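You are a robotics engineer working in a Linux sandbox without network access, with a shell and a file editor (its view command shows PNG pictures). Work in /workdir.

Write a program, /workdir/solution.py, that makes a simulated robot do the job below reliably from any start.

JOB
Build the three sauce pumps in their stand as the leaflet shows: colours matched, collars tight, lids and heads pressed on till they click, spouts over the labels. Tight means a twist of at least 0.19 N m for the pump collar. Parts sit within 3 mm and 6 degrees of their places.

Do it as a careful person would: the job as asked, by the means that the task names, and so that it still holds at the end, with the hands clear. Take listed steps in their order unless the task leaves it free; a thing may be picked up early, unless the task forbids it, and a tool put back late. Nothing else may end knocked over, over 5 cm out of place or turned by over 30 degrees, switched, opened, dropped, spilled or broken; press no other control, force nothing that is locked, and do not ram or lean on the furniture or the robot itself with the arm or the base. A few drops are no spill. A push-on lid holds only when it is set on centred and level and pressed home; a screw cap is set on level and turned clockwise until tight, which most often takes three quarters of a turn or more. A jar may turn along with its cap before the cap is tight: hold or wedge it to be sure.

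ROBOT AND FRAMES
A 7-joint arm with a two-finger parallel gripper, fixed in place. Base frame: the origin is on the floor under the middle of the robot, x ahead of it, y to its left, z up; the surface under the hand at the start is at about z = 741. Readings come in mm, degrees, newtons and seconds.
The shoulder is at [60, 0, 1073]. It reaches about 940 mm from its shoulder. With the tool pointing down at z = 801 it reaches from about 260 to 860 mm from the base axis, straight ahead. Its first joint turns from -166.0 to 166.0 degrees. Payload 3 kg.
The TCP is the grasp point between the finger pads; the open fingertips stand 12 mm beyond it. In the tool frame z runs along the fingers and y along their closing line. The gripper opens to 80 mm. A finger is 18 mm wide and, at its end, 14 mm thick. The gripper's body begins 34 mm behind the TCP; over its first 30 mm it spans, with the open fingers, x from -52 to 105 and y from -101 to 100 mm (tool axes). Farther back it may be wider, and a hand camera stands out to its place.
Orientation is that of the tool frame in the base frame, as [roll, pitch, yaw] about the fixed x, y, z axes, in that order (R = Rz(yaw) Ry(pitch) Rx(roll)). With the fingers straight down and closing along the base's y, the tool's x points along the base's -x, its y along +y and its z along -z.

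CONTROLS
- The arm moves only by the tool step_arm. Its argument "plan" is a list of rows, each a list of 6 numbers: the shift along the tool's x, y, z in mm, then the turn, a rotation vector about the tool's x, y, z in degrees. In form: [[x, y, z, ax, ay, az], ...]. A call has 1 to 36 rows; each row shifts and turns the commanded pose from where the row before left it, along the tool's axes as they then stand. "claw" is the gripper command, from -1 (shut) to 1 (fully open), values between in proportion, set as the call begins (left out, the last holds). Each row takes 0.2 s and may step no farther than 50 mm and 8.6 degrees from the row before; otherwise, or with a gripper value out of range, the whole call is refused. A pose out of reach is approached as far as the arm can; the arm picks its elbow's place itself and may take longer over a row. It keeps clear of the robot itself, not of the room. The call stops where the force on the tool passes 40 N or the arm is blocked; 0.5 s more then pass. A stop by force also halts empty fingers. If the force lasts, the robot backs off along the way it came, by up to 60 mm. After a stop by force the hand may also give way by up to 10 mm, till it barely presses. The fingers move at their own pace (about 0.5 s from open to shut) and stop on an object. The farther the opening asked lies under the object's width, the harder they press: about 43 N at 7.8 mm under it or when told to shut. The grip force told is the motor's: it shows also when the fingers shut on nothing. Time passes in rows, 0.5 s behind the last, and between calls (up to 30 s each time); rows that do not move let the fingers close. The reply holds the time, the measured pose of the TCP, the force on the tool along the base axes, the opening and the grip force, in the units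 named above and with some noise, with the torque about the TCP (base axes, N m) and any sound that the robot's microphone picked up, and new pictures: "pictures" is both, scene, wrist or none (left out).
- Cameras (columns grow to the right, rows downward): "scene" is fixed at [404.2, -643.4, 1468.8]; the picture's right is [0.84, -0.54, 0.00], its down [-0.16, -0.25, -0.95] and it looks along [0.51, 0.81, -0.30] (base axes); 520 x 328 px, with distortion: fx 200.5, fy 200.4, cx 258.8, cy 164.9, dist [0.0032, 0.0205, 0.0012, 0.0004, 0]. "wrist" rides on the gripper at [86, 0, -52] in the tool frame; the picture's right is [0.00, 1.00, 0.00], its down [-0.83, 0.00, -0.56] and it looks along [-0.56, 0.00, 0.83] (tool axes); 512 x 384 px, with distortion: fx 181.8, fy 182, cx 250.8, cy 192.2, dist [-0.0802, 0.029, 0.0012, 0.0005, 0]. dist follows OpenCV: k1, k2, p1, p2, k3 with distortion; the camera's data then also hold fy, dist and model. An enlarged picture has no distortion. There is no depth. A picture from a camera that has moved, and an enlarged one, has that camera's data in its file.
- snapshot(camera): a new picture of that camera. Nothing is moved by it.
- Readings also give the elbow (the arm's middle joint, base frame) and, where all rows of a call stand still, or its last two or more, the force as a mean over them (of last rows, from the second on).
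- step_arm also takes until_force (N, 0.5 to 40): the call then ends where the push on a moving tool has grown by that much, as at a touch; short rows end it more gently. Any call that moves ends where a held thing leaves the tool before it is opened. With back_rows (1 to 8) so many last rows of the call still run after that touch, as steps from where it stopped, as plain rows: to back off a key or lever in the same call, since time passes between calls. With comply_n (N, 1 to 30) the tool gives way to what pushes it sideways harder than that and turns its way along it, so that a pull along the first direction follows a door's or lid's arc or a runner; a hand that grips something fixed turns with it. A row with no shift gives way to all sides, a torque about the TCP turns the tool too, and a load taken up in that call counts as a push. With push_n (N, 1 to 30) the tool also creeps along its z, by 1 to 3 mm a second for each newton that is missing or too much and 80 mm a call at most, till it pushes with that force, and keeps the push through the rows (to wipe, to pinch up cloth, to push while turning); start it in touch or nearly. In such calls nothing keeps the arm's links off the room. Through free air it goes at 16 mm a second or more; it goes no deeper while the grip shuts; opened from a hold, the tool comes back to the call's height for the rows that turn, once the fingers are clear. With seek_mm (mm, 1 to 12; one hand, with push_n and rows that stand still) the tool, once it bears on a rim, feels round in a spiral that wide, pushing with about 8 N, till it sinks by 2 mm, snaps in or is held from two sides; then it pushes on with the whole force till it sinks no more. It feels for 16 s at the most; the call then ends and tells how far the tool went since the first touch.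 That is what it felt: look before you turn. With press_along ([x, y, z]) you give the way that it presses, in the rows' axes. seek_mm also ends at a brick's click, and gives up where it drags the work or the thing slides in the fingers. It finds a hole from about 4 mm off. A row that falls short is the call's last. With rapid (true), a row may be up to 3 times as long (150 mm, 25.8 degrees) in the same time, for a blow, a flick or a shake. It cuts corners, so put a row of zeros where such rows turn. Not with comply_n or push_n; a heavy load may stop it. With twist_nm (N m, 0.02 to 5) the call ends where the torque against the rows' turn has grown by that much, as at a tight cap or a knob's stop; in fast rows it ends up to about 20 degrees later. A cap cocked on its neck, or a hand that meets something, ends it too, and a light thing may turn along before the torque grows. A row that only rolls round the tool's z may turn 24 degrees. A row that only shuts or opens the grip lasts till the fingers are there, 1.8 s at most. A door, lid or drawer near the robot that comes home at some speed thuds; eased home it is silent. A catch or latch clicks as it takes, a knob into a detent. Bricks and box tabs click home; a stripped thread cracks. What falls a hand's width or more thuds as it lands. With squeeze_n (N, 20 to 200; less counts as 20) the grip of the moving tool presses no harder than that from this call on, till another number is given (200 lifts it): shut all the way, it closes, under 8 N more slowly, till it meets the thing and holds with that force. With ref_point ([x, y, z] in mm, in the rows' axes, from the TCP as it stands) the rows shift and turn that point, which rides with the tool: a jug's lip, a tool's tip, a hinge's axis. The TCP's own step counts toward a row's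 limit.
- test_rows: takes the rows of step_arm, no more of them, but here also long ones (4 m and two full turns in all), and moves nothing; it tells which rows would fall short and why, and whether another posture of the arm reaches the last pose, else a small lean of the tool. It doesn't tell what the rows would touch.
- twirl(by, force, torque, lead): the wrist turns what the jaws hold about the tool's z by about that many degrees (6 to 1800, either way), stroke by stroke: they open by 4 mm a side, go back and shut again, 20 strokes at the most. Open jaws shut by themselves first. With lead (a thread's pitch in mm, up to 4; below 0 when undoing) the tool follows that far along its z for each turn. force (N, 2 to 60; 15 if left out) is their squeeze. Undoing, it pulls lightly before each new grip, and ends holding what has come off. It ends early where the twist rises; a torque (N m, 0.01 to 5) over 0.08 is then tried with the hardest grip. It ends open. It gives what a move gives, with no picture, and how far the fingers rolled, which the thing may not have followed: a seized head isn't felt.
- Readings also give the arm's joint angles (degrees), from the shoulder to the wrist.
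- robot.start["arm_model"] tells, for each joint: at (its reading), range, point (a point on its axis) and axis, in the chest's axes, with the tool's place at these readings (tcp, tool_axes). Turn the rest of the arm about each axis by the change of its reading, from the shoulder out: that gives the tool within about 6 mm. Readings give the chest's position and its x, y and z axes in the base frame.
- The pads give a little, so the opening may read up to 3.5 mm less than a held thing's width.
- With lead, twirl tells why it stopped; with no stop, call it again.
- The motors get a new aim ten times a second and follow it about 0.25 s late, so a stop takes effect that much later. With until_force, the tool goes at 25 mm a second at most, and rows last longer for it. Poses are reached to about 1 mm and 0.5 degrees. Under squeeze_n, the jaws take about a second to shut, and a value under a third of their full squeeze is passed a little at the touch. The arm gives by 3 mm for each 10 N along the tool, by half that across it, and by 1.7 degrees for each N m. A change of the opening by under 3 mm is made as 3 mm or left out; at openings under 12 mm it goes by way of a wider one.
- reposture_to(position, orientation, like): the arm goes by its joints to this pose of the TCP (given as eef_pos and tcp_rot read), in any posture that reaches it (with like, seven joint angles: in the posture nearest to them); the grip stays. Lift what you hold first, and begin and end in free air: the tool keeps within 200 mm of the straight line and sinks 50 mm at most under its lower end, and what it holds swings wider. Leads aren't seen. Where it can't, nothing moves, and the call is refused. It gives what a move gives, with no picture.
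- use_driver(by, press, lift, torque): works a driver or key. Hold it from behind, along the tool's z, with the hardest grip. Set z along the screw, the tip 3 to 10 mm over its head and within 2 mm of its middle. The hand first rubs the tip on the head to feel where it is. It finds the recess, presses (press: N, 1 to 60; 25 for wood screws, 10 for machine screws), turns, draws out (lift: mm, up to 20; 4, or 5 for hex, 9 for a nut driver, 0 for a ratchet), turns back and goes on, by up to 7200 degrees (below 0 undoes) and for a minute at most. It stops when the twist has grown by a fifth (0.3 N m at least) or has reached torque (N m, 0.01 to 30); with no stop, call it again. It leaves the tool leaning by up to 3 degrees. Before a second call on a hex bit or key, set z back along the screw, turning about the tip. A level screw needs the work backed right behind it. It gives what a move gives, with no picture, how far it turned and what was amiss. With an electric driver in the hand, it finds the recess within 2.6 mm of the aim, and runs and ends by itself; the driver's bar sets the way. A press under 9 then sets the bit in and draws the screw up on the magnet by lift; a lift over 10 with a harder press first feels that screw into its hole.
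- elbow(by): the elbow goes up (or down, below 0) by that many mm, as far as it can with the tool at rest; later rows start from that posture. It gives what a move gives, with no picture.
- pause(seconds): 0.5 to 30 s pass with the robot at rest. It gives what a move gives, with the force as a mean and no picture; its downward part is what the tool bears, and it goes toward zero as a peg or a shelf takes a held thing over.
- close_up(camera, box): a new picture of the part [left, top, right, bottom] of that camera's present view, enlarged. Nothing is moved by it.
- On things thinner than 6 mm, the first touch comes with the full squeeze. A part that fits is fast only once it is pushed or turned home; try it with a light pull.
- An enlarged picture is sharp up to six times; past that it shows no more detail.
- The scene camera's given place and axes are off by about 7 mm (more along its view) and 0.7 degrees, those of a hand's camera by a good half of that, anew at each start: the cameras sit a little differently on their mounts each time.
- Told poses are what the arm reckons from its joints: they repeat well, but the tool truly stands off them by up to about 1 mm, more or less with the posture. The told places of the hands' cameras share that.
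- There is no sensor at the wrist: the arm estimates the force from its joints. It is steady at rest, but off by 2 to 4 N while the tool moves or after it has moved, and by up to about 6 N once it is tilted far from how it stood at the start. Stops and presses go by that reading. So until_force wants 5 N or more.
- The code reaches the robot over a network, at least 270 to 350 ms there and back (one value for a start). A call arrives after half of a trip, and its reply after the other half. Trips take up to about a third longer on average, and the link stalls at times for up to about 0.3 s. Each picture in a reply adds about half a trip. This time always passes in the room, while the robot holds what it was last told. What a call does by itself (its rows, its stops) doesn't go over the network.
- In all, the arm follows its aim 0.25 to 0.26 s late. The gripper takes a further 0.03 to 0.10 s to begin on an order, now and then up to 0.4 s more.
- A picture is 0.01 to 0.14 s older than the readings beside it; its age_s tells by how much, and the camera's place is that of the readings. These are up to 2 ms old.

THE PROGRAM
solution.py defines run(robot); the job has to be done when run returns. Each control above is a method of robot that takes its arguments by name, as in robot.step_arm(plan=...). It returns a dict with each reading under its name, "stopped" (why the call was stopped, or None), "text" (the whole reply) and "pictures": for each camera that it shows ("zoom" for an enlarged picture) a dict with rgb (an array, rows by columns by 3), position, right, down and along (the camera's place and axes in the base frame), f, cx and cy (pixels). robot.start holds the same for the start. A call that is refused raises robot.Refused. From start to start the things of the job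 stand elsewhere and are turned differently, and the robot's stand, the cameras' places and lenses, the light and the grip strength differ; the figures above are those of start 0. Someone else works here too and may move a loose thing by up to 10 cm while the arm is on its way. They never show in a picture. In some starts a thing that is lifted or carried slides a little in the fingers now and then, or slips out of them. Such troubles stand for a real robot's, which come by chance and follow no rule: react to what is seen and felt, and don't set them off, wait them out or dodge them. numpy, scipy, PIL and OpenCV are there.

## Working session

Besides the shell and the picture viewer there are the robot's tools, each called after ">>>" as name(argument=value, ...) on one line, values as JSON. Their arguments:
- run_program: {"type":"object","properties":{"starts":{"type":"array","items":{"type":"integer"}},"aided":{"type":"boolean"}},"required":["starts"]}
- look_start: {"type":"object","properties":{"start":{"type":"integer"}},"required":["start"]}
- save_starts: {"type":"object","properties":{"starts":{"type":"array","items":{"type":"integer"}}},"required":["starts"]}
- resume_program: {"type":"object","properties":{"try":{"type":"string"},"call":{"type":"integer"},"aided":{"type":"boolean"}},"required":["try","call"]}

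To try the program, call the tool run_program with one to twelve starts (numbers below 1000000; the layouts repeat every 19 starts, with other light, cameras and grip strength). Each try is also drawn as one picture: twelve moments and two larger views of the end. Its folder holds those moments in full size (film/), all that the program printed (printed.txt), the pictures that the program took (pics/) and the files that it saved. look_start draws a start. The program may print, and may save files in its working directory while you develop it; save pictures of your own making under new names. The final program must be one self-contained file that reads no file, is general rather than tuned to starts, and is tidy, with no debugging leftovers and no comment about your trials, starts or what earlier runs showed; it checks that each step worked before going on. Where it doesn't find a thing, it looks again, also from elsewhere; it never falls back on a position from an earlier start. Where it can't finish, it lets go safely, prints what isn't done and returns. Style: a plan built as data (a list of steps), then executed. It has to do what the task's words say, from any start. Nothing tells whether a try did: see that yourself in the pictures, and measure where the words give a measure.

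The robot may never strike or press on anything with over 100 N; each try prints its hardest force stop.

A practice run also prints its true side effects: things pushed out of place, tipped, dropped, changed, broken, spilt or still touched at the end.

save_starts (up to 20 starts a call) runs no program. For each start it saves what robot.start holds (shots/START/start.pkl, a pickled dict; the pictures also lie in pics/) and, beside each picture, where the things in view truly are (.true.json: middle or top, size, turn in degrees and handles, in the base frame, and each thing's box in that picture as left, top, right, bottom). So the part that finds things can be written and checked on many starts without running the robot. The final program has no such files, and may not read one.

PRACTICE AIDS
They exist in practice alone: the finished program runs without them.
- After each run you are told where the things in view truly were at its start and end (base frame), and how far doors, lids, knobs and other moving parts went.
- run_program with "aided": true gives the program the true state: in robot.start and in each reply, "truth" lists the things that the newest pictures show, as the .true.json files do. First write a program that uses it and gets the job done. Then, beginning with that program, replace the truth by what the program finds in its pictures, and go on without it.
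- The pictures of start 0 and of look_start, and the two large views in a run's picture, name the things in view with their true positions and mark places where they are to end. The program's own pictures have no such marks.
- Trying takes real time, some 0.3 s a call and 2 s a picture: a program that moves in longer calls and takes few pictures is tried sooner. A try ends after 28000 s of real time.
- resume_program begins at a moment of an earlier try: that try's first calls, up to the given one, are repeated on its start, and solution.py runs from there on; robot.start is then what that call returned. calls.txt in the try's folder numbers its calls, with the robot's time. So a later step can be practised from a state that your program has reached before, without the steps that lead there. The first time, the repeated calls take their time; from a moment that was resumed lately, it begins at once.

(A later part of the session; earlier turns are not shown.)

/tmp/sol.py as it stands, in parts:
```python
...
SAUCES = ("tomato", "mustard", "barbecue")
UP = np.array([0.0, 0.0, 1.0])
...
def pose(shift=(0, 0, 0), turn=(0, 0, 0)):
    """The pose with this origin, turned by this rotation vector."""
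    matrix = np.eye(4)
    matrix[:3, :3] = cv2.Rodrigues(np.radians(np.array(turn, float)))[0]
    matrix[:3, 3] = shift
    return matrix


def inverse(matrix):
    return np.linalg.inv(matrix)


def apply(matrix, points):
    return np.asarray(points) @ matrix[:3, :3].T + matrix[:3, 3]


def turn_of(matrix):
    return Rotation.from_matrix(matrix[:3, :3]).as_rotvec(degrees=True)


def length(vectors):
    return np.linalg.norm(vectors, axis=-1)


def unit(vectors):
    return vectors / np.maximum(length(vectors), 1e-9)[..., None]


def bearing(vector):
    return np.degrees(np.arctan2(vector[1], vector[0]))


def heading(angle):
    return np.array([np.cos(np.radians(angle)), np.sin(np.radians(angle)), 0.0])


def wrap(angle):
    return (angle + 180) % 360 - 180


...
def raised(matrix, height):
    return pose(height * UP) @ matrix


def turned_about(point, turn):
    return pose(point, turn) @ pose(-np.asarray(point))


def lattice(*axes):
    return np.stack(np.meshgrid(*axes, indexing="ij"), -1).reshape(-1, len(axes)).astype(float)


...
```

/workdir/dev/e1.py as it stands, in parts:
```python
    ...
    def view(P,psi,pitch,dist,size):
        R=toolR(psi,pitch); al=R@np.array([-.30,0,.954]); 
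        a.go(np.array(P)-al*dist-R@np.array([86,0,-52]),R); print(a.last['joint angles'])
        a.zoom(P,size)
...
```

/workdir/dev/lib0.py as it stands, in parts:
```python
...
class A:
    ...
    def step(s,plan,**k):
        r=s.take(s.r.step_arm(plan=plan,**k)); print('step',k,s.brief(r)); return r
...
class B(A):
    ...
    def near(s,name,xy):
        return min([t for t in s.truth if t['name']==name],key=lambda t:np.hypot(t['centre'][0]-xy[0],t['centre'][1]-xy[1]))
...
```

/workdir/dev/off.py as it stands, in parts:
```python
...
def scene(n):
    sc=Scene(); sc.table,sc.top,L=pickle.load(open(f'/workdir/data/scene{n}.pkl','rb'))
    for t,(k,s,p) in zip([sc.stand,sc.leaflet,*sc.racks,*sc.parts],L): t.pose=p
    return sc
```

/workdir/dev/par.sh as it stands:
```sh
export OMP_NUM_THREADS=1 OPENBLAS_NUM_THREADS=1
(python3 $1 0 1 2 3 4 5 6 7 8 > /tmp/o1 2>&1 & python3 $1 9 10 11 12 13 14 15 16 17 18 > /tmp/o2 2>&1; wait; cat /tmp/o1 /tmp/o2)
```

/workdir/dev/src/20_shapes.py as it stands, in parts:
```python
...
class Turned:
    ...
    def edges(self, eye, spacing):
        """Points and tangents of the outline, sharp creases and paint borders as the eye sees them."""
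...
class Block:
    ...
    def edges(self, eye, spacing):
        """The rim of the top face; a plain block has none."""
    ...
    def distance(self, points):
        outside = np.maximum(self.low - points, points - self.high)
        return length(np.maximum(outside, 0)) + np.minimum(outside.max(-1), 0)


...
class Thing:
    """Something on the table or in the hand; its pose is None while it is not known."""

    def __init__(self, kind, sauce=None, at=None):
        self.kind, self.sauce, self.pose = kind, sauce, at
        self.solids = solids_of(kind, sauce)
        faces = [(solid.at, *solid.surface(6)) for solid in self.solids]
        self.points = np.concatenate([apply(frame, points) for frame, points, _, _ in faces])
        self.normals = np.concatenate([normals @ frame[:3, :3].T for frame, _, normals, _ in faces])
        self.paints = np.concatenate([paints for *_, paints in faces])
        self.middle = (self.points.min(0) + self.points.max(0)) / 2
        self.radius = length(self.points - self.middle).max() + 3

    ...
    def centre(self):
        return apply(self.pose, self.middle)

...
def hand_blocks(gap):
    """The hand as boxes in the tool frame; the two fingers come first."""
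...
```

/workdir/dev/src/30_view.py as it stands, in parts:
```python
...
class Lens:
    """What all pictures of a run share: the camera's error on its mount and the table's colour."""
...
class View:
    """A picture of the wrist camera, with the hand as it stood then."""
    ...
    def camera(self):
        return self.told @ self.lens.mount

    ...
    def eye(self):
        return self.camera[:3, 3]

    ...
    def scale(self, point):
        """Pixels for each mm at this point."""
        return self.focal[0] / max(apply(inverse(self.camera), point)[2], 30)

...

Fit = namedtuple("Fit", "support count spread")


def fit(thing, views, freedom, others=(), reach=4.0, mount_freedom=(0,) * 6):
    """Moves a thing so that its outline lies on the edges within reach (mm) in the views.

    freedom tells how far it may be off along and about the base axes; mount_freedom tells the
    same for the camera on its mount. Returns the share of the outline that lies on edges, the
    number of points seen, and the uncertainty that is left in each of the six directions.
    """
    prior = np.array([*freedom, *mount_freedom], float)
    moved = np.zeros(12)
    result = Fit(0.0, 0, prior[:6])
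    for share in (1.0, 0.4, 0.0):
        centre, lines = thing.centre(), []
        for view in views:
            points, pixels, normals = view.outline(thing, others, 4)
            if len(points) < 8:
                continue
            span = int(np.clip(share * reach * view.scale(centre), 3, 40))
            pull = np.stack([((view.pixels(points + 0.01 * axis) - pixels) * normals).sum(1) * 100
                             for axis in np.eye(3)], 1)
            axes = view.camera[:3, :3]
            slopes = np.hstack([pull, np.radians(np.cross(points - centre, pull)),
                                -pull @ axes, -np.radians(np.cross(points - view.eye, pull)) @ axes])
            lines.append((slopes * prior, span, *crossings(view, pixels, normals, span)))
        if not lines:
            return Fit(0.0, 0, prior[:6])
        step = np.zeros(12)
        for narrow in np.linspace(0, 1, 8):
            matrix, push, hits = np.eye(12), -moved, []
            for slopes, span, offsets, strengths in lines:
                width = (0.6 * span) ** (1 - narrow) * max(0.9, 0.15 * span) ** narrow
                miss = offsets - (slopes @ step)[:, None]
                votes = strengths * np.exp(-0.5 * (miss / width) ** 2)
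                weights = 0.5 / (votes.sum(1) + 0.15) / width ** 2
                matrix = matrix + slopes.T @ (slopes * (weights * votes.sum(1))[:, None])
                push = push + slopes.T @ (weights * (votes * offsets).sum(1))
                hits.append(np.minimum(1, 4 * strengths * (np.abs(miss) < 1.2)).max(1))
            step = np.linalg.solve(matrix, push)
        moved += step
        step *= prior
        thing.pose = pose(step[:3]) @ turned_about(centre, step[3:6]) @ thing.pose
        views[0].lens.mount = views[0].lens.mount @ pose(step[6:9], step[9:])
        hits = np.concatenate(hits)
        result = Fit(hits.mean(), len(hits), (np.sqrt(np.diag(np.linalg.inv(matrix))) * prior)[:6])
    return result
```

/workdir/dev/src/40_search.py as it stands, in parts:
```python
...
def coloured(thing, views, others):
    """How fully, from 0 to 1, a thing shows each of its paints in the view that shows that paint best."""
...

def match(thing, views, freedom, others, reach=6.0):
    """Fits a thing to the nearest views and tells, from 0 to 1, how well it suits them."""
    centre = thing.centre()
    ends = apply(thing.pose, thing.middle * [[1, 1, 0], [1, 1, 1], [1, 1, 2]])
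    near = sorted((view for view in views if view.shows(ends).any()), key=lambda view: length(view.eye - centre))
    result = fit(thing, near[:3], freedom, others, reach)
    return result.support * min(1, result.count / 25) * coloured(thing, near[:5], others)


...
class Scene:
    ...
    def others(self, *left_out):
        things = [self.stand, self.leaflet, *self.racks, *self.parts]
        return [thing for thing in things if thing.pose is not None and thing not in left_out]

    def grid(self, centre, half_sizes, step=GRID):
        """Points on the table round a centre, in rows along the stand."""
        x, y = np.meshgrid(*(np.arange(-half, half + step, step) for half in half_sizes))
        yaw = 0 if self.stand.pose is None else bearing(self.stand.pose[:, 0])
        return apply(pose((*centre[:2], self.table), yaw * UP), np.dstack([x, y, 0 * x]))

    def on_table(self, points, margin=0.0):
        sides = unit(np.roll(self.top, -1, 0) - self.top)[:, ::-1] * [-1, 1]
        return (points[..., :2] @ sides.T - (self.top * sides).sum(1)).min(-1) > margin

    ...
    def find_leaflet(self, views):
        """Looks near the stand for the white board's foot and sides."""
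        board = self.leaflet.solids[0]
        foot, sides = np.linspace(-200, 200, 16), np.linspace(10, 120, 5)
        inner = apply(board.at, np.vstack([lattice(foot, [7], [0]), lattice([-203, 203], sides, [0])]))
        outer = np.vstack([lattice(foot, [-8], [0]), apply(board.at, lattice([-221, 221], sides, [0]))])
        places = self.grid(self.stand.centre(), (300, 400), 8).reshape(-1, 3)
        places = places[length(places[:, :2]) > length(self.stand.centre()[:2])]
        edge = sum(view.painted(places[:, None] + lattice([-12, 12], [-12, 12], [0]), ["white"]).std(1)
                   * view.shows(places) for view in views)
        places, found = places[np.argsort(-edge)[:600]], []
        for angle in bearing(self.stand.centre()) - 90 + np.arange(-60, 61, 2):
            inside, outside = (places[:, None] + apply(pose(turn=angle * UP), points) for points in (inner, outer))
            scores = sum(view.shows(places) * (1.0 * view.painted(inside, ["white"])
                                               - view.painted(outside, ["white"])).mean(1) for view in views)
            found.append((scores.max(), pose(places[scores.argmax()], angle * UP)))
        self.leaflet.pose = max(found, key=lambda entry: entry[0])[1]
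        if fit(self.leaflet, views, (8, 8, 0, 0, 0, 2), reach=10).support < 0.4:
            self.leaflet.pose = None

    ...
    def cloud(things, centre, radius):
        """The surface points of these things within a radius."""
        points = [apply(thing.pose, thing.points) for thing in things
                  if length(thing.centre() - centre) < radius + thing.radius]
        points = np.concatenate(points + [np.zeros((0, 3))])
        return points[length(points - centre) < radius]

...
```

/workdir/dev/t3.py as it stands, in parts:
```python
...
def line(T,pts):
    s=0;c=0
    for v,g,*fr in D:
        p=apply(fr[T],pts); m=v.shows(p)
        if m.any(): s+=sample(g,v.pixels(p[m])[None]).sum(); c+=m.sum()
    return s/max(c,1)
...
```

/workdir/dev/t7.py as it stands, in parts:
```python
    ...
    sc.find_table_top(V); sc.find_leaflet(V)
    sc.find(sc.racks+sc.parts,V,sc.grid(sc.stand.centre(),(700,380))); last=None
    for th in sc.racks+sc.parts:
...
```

```bash
cd /workdir && python3 - <<'E'
p='dev/src/30_view.py'; s=open(p).read()
s=s.replace("def fit(thing, views, freedom, others=(), reach=4.0, mount_freedom=(0,) * 6):","def fit(thing, views, freedom, others=(), reach=4.0, axes=np.eye(3), mount_freedom=(0,) * 6):")
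s=s.replace('''    freedom tells how far it may be off along and about the base axes; mount_freedom tells the
    same for the camera on its mount. Returns the share of the outline that lies on edges, the
    number of points seen, and the uncertainty that is left in each of the six directions.
''','''    freedom tells how far it may be off along and about the axes; mount_freedom tells the same
    for the camera on its mount. Returns the share of the outline that lies on edges.
''')
s=s.replace('''Fit = namedtuple("Fit", "support count spread")


''','')
s=s.replace('''    result = Fit(0.0, 0, prior[:6])
    for share''','''    for share''').replace("return Fit(0.0, 0, prior[:6])","return 0.0")
s=s.replace('''            axes = view.camera[:3, :3]
            slopes = np.hstack([pull, np.radians(np.cross(points - centre, pull)),
                                -pull @ axes, -np.radians(np.cross(points - view.eye, pull)) @ axes])
''','''            back = -view.camera[:3, :3]
            slopes = np.hstack([pull @ axes, np.radians(np.cross(points - centre, pull)) @ axes,
                                pull @ back, np.radians(np.cross(points - view.eye, pull)) @ back])
''')
s=s.replace("thing.pose = pose(step[:3]) @ turned_about(centre, step[3:6]) @ thing.pose","thing.pose = pose(axes @ step[:3]) @ turned_about(centre, axes @ step[3:6]) @ thing.pose")
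a=s.index("        hits = np.concatenate(hits)")
s=s[:a]+'''    hits = np.concatenate(hits)
    return hits.sum() / max(25, len(hits))


'''
s=s.replace('''            lines.append((slopes * prior, span, *crossings''','''            near = max(1.2, 0.35 * view.scale(centre))
            lines.append((slopes * prior, span, near, *crossings''').replace("for slopes, span, offsets, strengths in lines","for slopes, span, near, offsets, strengths in lines").replace("(np.abs(miss) < 1.2)","(np.abs(miss) < near)")
s=s.replace("span = int(np.clip(share * reach * view.scale(centre), 3, 40))","span = int(np.clip(max(share * reach, 0.7) * view.scale(centre), 3, 40))")
open(p,'w').write(s)
p='dev/src/40_search.py'; s=open(p).read()
s=s.replace('''    result = fit(thing, near[:3], freedom, others, reach)
    return result.support * min(1, result.count / 25) * coloured(thing, near[:5], others)''','''    return fit(thing, near[:3], freedom, others, reach, axes) * coloured(thing, near[:5], others)''')
s=s.replace("def match(thing, views, freedom, others, reach=6.0):","def match(thing, views, freedom, others, reach=6.0, axes=np.eye(3)):")
s=s.replace("reach=10).support < 0.4","reach=10) < 0.4")
s=s.replace('''    def on_table(self''','''    def whole_table(self):
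        corners = apply(inverse(self.stand.pose), np.c_[self.top, np.zeros(len(self.top))])
        low, high = corners.min(0), corners.max(0)
        return self.grid(apply(self.stand.pose, (low + high) / 2), (high - low)[:2] / 2 + 40)

    def on_table(self''')
open(p,'w').write(s)
p='dev/src/20_shapes.py'; s=open(p).read()
s=s.replace('''        self.kind, self.sauce, self.pose = kind, sauce, at
''','''        self.kind, self.sauce, self.pose = kind, sauce, at
        self.pump = None
''').replace('''"""Something on the table or in the hand; its pose is None while it is not known."""''','''"""Something on the table or in the hand. Its pose is None while it is not known; once it is
    built in, pump names the sauce of its pump."""''')
open(p,'w').write(s)
p='dev/t7.py'; s=open(p).read()
s=s.replace("sc.grid(sc.stand.centre(),(700,380))","sc.whole_table()")
open(p,'w').write(s)
E
cat > dev/src/50_arm.py <<'E'
# ---------------------------------------------------------------- the arm

DOWN = np.diag([-1.0, 1.0, -1.0, 1.0])
WRIST_RANGE = (-105, 195)
STRETCH_RANGE = (205, 711)


class Setback(Exception):
    """Something did not go as meant; the step may be tried again."""


def aimed(point, yaw, pitch=0.0, roll=0.0):
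    """The tool at a point, fingers down and camera looking toward yaw; pitch leans the fingers that way."""
    return pose(point, yaw * UP) @ pose(turn=(0, -pitch, 0)) @ pose(turn=(roll, 0, 0)) @ DOWN


def leaning(start, end):
    """The smallest turn, as a rotation vector, that takes one direction to another."""
    axis = np.cross(start, end)
    return unit(axis) * np.degrees(np.arctan2(length(axis), np.dot(start, end)))


class Arm:
    """The robot's controls in terms of poses; aim is the commanded pose and tool the measured one."""

    def __init__(self, robot):
        self.robot, self.lens, self.heard = robot, Lens(), ""
        self.note(robot.start)
        self.aim = self.tool
        chest = np.array(robot.start["chest axes"], float)
        self.shoulder = np.array(robot.start["chest position"]) + robot.start["arm_model"]["point"][1] @ chest
        self.wide = self.look()

    def note(self, reply):
        self.tool = pose(reply["eef_pos"])
        self.tool[:3, :3] = Rotation.from_euler("xyz", reply["tcp_rot"], degrees=True).as_matrix()
        self.gap, self.joints = reply["finger_gap"], reply["joint angles"]
        self.force, self.torque = np.array(reply["ft_force"]), np.array(reply["ft_torque"])
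        self.heard += " ".join(line for line in reply["text"].splitlines() if line.startswith("heard"))
        return reply

    def look(self):
        reply = self.note(self.robot.snapshot(camera="wrist"))
        return View(reply["pictures"]["wrist"], self.tool, self.gap, self.lens)

    def close_up(self, points, margin=10):
        """An enlarged view of these points."""
        pixels = self.wide.pixels(apply(self.wide.tool @ inverse(self.tool), points))
        size = self.wide.size
        low, high = np.clip([pixels.min(0) - margin, pixels.max(0) + margin], 0, size)
        half = size / 2 * np.clip(((high - low) / size).max(), 1 / 6, 1)
        middle = np.clip((low + high) / 2, half, size - half)
        reply = self.robot.close_up(camera="wrist", box=[*map(float, middle - half), *map(float, middle + half)])
        return View(reply["pictures"]["zoom"], self.tool, self.gap, self.lens)

    def polar(self, tool):
        """A pose as the arm meets it: distance, bearing, height, the wrist's turn and the lean."""
        offset = tool[:3, 3] - self.shoulder
        local = pose(turn=-bearing(offset) * UP) @ tool
        lean = leaning(-UP, local[:3, 2])
        wrist = wrap(bearing(-(pose(turn=-lean) @ local)[:, 0]) - 45) + 45
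        return np.array([length(offset[:2]), bearing(offset), tool[2, 3], wrist, *lean[:2]])

    def from_polar(self, distance, angle, height, wrist=0.0, lean_x=0.0, lean_y=0.0):
        point = self.shoulder * [1, 1, 0] + distance * heading(angle) + height * UP
        return pose(point, angle * UP) @ pose(turn=(lean_x, lean_y, 0)) @ aimed((0, 0, 0), wrist)

    def stretch(self, tool):
        """The distance from the shoulder to the wrist at this pose."""
        shoulder = apply(inverse(tool), self.shoulder)
        return np.hypot(shoulder[2] + 207, length(shoulder[:2]) - 88)

    def reaches(self, tool):
        return (STRETCH_RANGE[0] <= self.stretch(tool) <= STRETCH_RANGE[1]
                and WRIST_RANGE[0] <= self.polar(tool)[3] <= WRIST_RANGE[1])

    def send(self, rows, **options):
        for start in range(0, len(rows), 36):
            reply = self.note(self.robot.step_arm(plan=np.array(rows[start:start + 36], float).tolist(), **options))
            if reply["stopped"]:
                break
        return reply["stopped"]

    def follow(self, poses, stride=48.0, swing=8.4, **options):
        """Runs straight from pose to pose; returns why it stopped early, or None."""
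        rows, here = [], self.aim
        for goal in poses:
            shift, turn = (goal - here)[:3, 3], turn_of(inverse(here) @ goal)
            count = int(max(length(shift) / stride, length(turn) / swing)) + 1
            rows += [[*(shift / count) @ (here @ pose(turn=turn * index / count))[:3, :3], *(turn / count)]
                     for index in range(count)]
            here = goal
        stopped = self.send(np.round(rows, 5), **options)
        self.aim = self.tool if stopped else here
        return stopped

    def settle(self, trust):
        """In free air the tool stands at its aim, so the readings correct the reckoning of it."""
        error = inverse(self.aim) @ self.tool
        if length(error[:3, 3]) > 3 or length(turn_of(error)) > 1.5:
            trust = 1.0
        self.aim = self.aim @ pose(trust * error[:3, 3], trust * turn_of(error))
        return length(error[:3, 3]) + length(turn_of(error))

    def move(self, *poses, **options):
        """Moves through free air."""
        stopped = self.follow(poses, **options)
        if stopped:
            raise Setback(stopped)
        if self.settle(0.3) > 8:
            raise Setback("the arm fell short of its aim")

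    def feel(self, goal, force=7.0, stride=5.0):
        """Moves slowly toward a pose and tells whether it met something on the way."""
        start = self.aim
        stopped = self.follow([goal], stride=stride, until_force=force)
        if stopped:
            way = (goal - start)[:3, 3]
            self.aim = pose(way * ((self.tool - goal)[:3, 3] @ way) / (way @ way)) @ goal
        return bool(stopped)

    def set_gap(self, gap):
        self.send([[0] * 6], claw=float(gap) / 40 - 1)

    def straighten(self):
        """Brings the elbow back on top once it has wandered to a side."""
        if abs(self.joints[2]) > 25:
            self.note(self.robot.elbow(by=200))


E
cat > dev/src/60_plan.py <<'E'
# ---------------------------------------------------------------- finding room

# For each kind of part: its width at the grip and the grip's height above its foot; then, above the
# table, the height of its foot when it is in and of the mouth that it enters; how far above that
# mouth it is held for a look; how far above its seat it may first stop; and what it goes onto.
Spec = namedtuple("Spec", "width grip seat mouth hover slack onto")
SPECS = {
    "jar": Spec(2, 82, 6, 47, 25, 4, "stand"),
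    "lid": Spec(32, 23.5, 95, 101, 28, 3.7, "jar"),
    "barrel": Spec(32, 111, 16, 120, 18, 12, "lid"),
    "plunger": Spec(12, 75, 72.5, 129, 18, 6, "barrel"),
    "collar": Spec(42, 21, 108, 165.5, 36, 10, "plunger"),
    "head": Spec(30, 15, 155, 165.5, 26, 9, "plunger"),
}
Grasp = namedtuple("Grasp", "cost offset opening")


def lowest(tool, gap, points=np.zeros((0, 3))):
    """The height of the lowest point of the hand and of these points in it."""
    corners = [lattice(*zip(block.low, block.high)) for block in hand_blocks(gap)]
    return apply(tool, np.vstack(corners + [points]))[:, 2].min()


def clearance(tool, gap, obstacles):
    """The hand's distance from the nearest of these points."""
    local = apply(inverse(tool), obstacles)
    local = local[(np.abs(local - [25, 0, -130]) < [130, 150, 190]).all(1)]
    return min(block.distance(local).min(initial=40) for block in hand_blocks(gap))


class Planner:
    """Chooses grasps and ways that keep the hand clear of everything else."""

    def __init__(self, arm, scene):
        self.arm, self.scene = arm, scene

    def ceiling(self, held=None):
        """A height above everything that stands on the table."""
        tops = [apply(part.pose, part.points)[:, 2].max() for part in self.scene.others(held, self.scene.leaflet)]
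        return max(self.scene.table + 120, *tops) + 14

    def holds(self, part):
        """Ways to hold a part, as (cost, tool pose), the cheapest first."""
        spec, foot = SPECS[part.kind], part.pose[:3, 3]
        away = bearing(foot - self.arm.shoulder)
        holds = []
        for wrist, lean in itertools.product(range(-100, 191, 10), (0, 6, -6, 12, -12, 18, -18, 24, -24, 30, -30, 36, -36)):
            cost = abs(lean) + 5 * bool(lean) + abs(wrist) / 40
            if part.kind == "jar":
                for side in (-90, 90):
                    point = foot + 37 * heading(away + wrist + side) + spec.grip * UP
                    holds.append((cost, aimed(point, away + wrist, roll=lean)))
                continue
            spout = abs(wrap(bearing(-part.pose[:, 1]) - away - wrist))
            if part.kind != "head" or spout < 40 or 140 < spout < 162:
                dip = 9.5 * np.sin(np.radians(abs(lean))) + 12 * np.cos(np.radians(lean)) - 12
                holds.append((cost, aimed(apply(part.pose, (spec.grip + dip) * UP), away + wrist, pitch=lean)))
        return sorted(holds, key=lambda hold: hold[0])

    def grasp(self, part, seat):
        """The best grasp of a part that is to go to this seat, or None."""
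        obstacles = self.scene.cloud(self.scene.others(part), part.centre(), 330)
        best = None
        for cost, tool in self.holds(part):
            if best and cost >= best.cost:
                break
            offset = inverse(part.pose) @ tool
            if not self.arm.reaches(tool) or (part.kind == "head" and not self.arm.reaches(seat @ offset)):
                continue
            opening = SPECS[part.kind].width + (26 if part.kind == "jar" else 16)
            way = [tool, raised(tool, 50), tool @ pose(-50 * UP), self.vantage(tool)]
            room = min(lowest(tool, opening) - self.scene.table + 25 * (lowest(tool, opening) > self.scene.table + 1.5),
                       *(clearance(spot, opening, obstacles) for spot in way))
            cost += 0.1 * max(0, 20 - room) ** 2 + 0.3 * max(0, 225 - self.arm.stretch(tool))
            if room > 4 and (not best or cost < best.cost):
                best = Grasp(cost, offset, opening)
                self.room = room  #DBG
        return best

    def vantage(self, tool):
        """The pose from which the hand comes in to this one, above everything."""
        rise = max(40.0, self.ceiling() - lowest(tool, 60))
        return tool @ pose(rise / min(tool[2, 2], -0.6) * UP)

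    def delivery(self, part, grip, seat):
        """The seat, turned so that the hand has most room there with the part held like this."""
        obstacles = self.scene.cloud([thing for thing in self.scene.others(part, self.scene.stand)
                                      if length((thing.pose - seat)[:2, 3]) > 15], seat[:3, 3], 400)
        spec, options = SPECS[part.kind], []
        for angle in [0] if part.kind == "head" else range(0, 360, 15):
            tool = seat @ pose(turn=angle * UP) @ inverse(grip)
            high = raised(tool, spec.mouth + spec.hover - spec.seat)
            if self.arm.reaches(tool) and self.arm.reaches(high):
                room = min(clearance(spot, spec.width + 16, obstacles) for spot in (tool, high))
                wrist = self.arm.polar(tool)[3]
                cost = 0.1 * max(0, 20 - room) ** 2 + (abs(wrist) + abs(wrist - self.arm.polar(self.arm.aim)[3])) / 40
                options += [(cost + abs(wrist) / 100, angle)] * bool(room > 2)
        if not options:
            raise Setback(f"the {part} is held so that it can't be brought to its seat")
        return pose(turn=min(options)[1] * UP)

    def route(self, goal, held=None):
        """Poses that lead to the goal: straight up, round the base above everything, and straight down."""
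        arm, ceiling = self.arm, self.ceiling(held)
        load = apply(inverse(arm.tool) @ held.pose, held.points[::3]) if held else np.zeros((0, 3))
        start, end = arm.polar(arm.aim), arm.polar(goal)
        board = self.scene.leaflet
        obstacles = np.zeros((0, 3)) if board.pose is None else apply(board.pose, board.points[::5])
        count = int(max(length((goal - arm.aim)[:3, 3]) / 42, abs((end - start)[[1, 3]].sum()) / 7.5,
                        length(turn_of(inverse(arm.aim) @ goal)) / 7.5)) + 1
        routes = []
        for inward in (0, 60, 120, 200):
            poses, room = [], 40.0
            for share in np.linspace(0, 1, count + 1 + inward // 30):
                place = start + share * (end - start)
                place[0] -= min(inward * np.sin(np.pi * share) ** 0.5, max(0, place[0] - 400))
                tool = arm.from_polar(*place)
                tool = raised(tool, max(0, ceiling - lowest(tool, arm.gap, load)))
                poses.append(tool)
                room = min(room, clearance(tool, arm.gap, obstacles))
                if held and board.pose is not None:
                    frame = inverse(board.pose @ board.solids[0].at) @ tool
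                    room = min(room, board.solids[0].distance(apply(frame, load)).min())
            routes.append((room - inward / 100, poses + [goal]))
            if room > 20:
                break
        return max(routes, key=lambda entry: entry[0])[1]


E
sh dev/par.sh dev/t7.py | cut -c1-130
cat > dev/t12.py <<'E'
from off import *
import time
class FA(Arm):
    def __init__(s): s.shoulder=np.array([60.,0,1073]); s.gap=50; s.aim=s.tool=s.from_polar(500,40,950)
for n in map(int,sys.argv[1:]):
    sc=scene(n); arm=FA(); pl=Planner(arm,sc); out=f'{n}'; t0=time.time()
    for kind,sp in SPECS.items():
        ps=[p for p in sc.parts if p.kind==kind]; out+=f' |{kind[0]}'
        for k in range(3):
            seat=lambda p:sc.stand.pose@pose((110*((SAUCES.index(p.sauce) if p.sauce else k)-1),0,sp.seat)); G=[]
            for p in ps: g=pl.grasp(p,seat(p)); G.append((g.cost if g else 999,pl.room,g,p))
            c,room,g,p=min(G,key=lambda e:e[0]); ps.remove(p)
            if g:
                q=arm.polar(p.pose@g.offset); pl.delivery(p,inverse(g.offset),seat(p))
                out+=f' {room:.0f}'+(f'/w{q[3]:.0f}L{length(q[4:]):.0f}' if length(q[4:])>1 else '')
            else: out+=' NONE'
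            p.pose=seat(p)
    print(out,'%.0fs'%(time.time()-t0),flush=True)
E
sh dev/par.sh dev/t12.py
```

```text
0 r 100 98 j 84 85 84 l 76 69 84 b 93 88 84 p 91 91 89 c 98 96 88 h 76 83 85 30s
1 r 98 98 j 84 85 80 l 70 69 87 b 92 92 90 p 87 83 73 c 99 96 95 h 84 83 79(0.35) 37s
2 r 98 95 j 81 91 91 l 84 80 85 b 94 91 90 p 90 89 86 c 97 96 92 h 83 85 85(0.42) 29s
3 r 97 90 j 80 82 83 l 79 71 84 b 83 80 71 p 90 89 87 c 97 96 94 h 82 83 79(0.46) 33s
4 r 96 94 j 85 69 85 l 76 77 86 b 91 90 77 p 85 77 77 c 96 96 92 h 80 76 89 31s
5 r 97 97 j 84 93 94 l 83 76 89 b 97 97 92 p 93 87 84 c 97 96 96(0.54) h 67 85 86(0.39) 32s
6 r 98 97 j 84 90 93 l 76 71 93 b 97 95 91 p 87 85 83 c 96 96 93 h 78 85 76 30s
7 r 97 96 j 77 84 81 l 77 63 76 b 91 85 84 p 89 85 76 c 99 91 84 h 65 73 73(0.37) 29s
8 r 100 95 j 79 65 78 l 79 66 76 b 95 88 88(0.39) p 82 82 72 c 97 96 89 h 77 79 82 30s
9 r 98 97 j 93 81 69 l 82 73 88 b 95 91 88 p 97 86 85 c 100 95 93 h 84 90 79 31s
10 r 97 93 j 89 87 92 l 79 72 86 b 93 91 91 p 91 83 81 c 99 94 94 h 83 90 86 30s
11 r 100 98 j 78 86 85 l 83 66 82 b 95 89 83 p 91 89 74 c 98 94 87 h 81 82 83(0.40) 31s
12 r 100 97 j 88 91 93 l 77 63 87 b 96 88 87 p 85 78 75 c 96 95 89 h 76 88 75(0.42) 33s
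13 r 100 86 j 87 81 91 l 74 71 84 b 93 92 75 p 90 89 86 c 100 97 91 h 84 86 82(0.82) 34s
14 r 98 96 j 84 84 86 l 77 74 87 b 96 91 89(0.41) p 88 86 77 c 95 93 88 h 68 85 86 31s
15 r 100 96 j 87 77 61 l 79 74 84 b 91 84 81(0.37) p 93 92 81 c 95 94 90(0.42) h 86 81 86 30s
16 r 100 97 j 80 92 93 l 83 73 82 b 98 97 94(0.43) p 89 88 86 c 96 95 88 h 92 78 77 30s
17 r 100 94 j 73 78 77 l 76 69 76 b 92 92 83 p 81 81 78 c 96 91 78 h 75 87 78(0.50) 31s
18 r 100 98 j 75 83 85 l 72 60 76 b 95 88 85 p 88 86 82 c 99 98 88 h 83 77 62(0.39) 32s
0 |j 24 36 40/w-59L6 |l 36 31 36 |b 40 40 40 |p 21 23 38 |c 23 31 17 |h 28 24 8/w20L12 8s
1 |j 24 40 40/w-80L12 |l 32 36 29 |b 33 40 40 |p 23 19 38 |c 20 23 16 |h 28 17 NONE 4s
2 |j 24 40 20 |l 21 22 20 |b 40 28 40 |p 20 21 38 |c 22 28 22 |h 28 24 13/w20L6 3s
3 |j 40 40 25 |l 36 25 18 |b 34 22 40 |p 20 20 38 |c 27 26 26 |h 19 15 6 3s
4 |j 26 40 40/w-59L6 |l 35 21 12 |b 40 40 40 |p 22 22 38 |c 15 12 12/w0L6 |h 21 25 9/w150L12 18s
5 |j 24 27 40/w-80L6 |l 36 20 20 |b 40 21 40 |p 19 21 38 |c 16/w0L12 5 15/w190L18 |h 19 28 16/w0L18 18s
6 |j 40 24 37 |l 36 24 21 |b 40 40 40/w0L12 |p 19 19 38 |c 12 10 14/w-10L6 |h 21 19 7 12s
7 |j 22 40 40 |l 36 12 36/w0L12 |b 40 40 40 |p 21 38 38 |c 31 24 6 |h 28 19 4/w-10L18 21s
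8 |j 26 24 31 |l 28 36 26 |b 40 40 40/w0L12 |p 22 19 38 |c 34 11 10 |h 18 26 NONE 14s
9 |j 26 24 40 |l 20 18 36/w0L12 |b 40 40 40 |p 19 21 38 |c 24 6 28/w0L30 |h 24 10 6/w150L6 18s
10 |j 40 40/w48L6 40/w-69L30 |l 21 30 36 |b 40 40 40 |p 19 22/w30L6 39/w0L6 |c 19 18 13/w-20L6 |h 15 28 15/w0L18 15s
11 |j 27 21 40/w-59L6 |l 36 36 25 |b 40 31 40 |p 19 19 38 |c 26 15 12/w160L6 |h 19 28 NONE 22s
12 |j 24 21 20 |l 36 28 36/w0L12 |b 40 34 40/w0L6 |p 20 22 38 |c 33 23 12 |h 19 10 NONE 7s
13 |j 28 26 38 |l 30 20 19 |b 40 19 40 |p 19 21 38 |c 19 22 15 |h 28 28 9 4s
14 |j 40 22 40 |l 36 36 27 |b 40 40 40/w-0L6 |p 20 20 38 |c 17 12 14 |h 19 12/w0L12 NONE 10s
15 |j 40 18 40/w-69L30 |l 30 12 36/w0L6 |b 40 26 40 |p 22 19 38 |c 30 31 13/w-10L6 |h 28 19 NONE 8s
16 |j 38 26 25/w-80L12 |l 21 36 19 |b 40 40 40/w-0L6 |p 21 38 38 |c 15 12/w0L6 13/w140L6 |h 23 28 21 9s
17 |j 24 40 40/w59L12 |l 33 36 23 |b 35 40 40 |p 22 19 38 |c 33 14 12/w60L6 |h 19 22 11 8s
18 |j 27 40 40/w-80L6 |l 32 19 36/w0L6 |b 40 19 40 |p 21 23 38 |c 34 20 21 |h 16 6 NONE 10s
```

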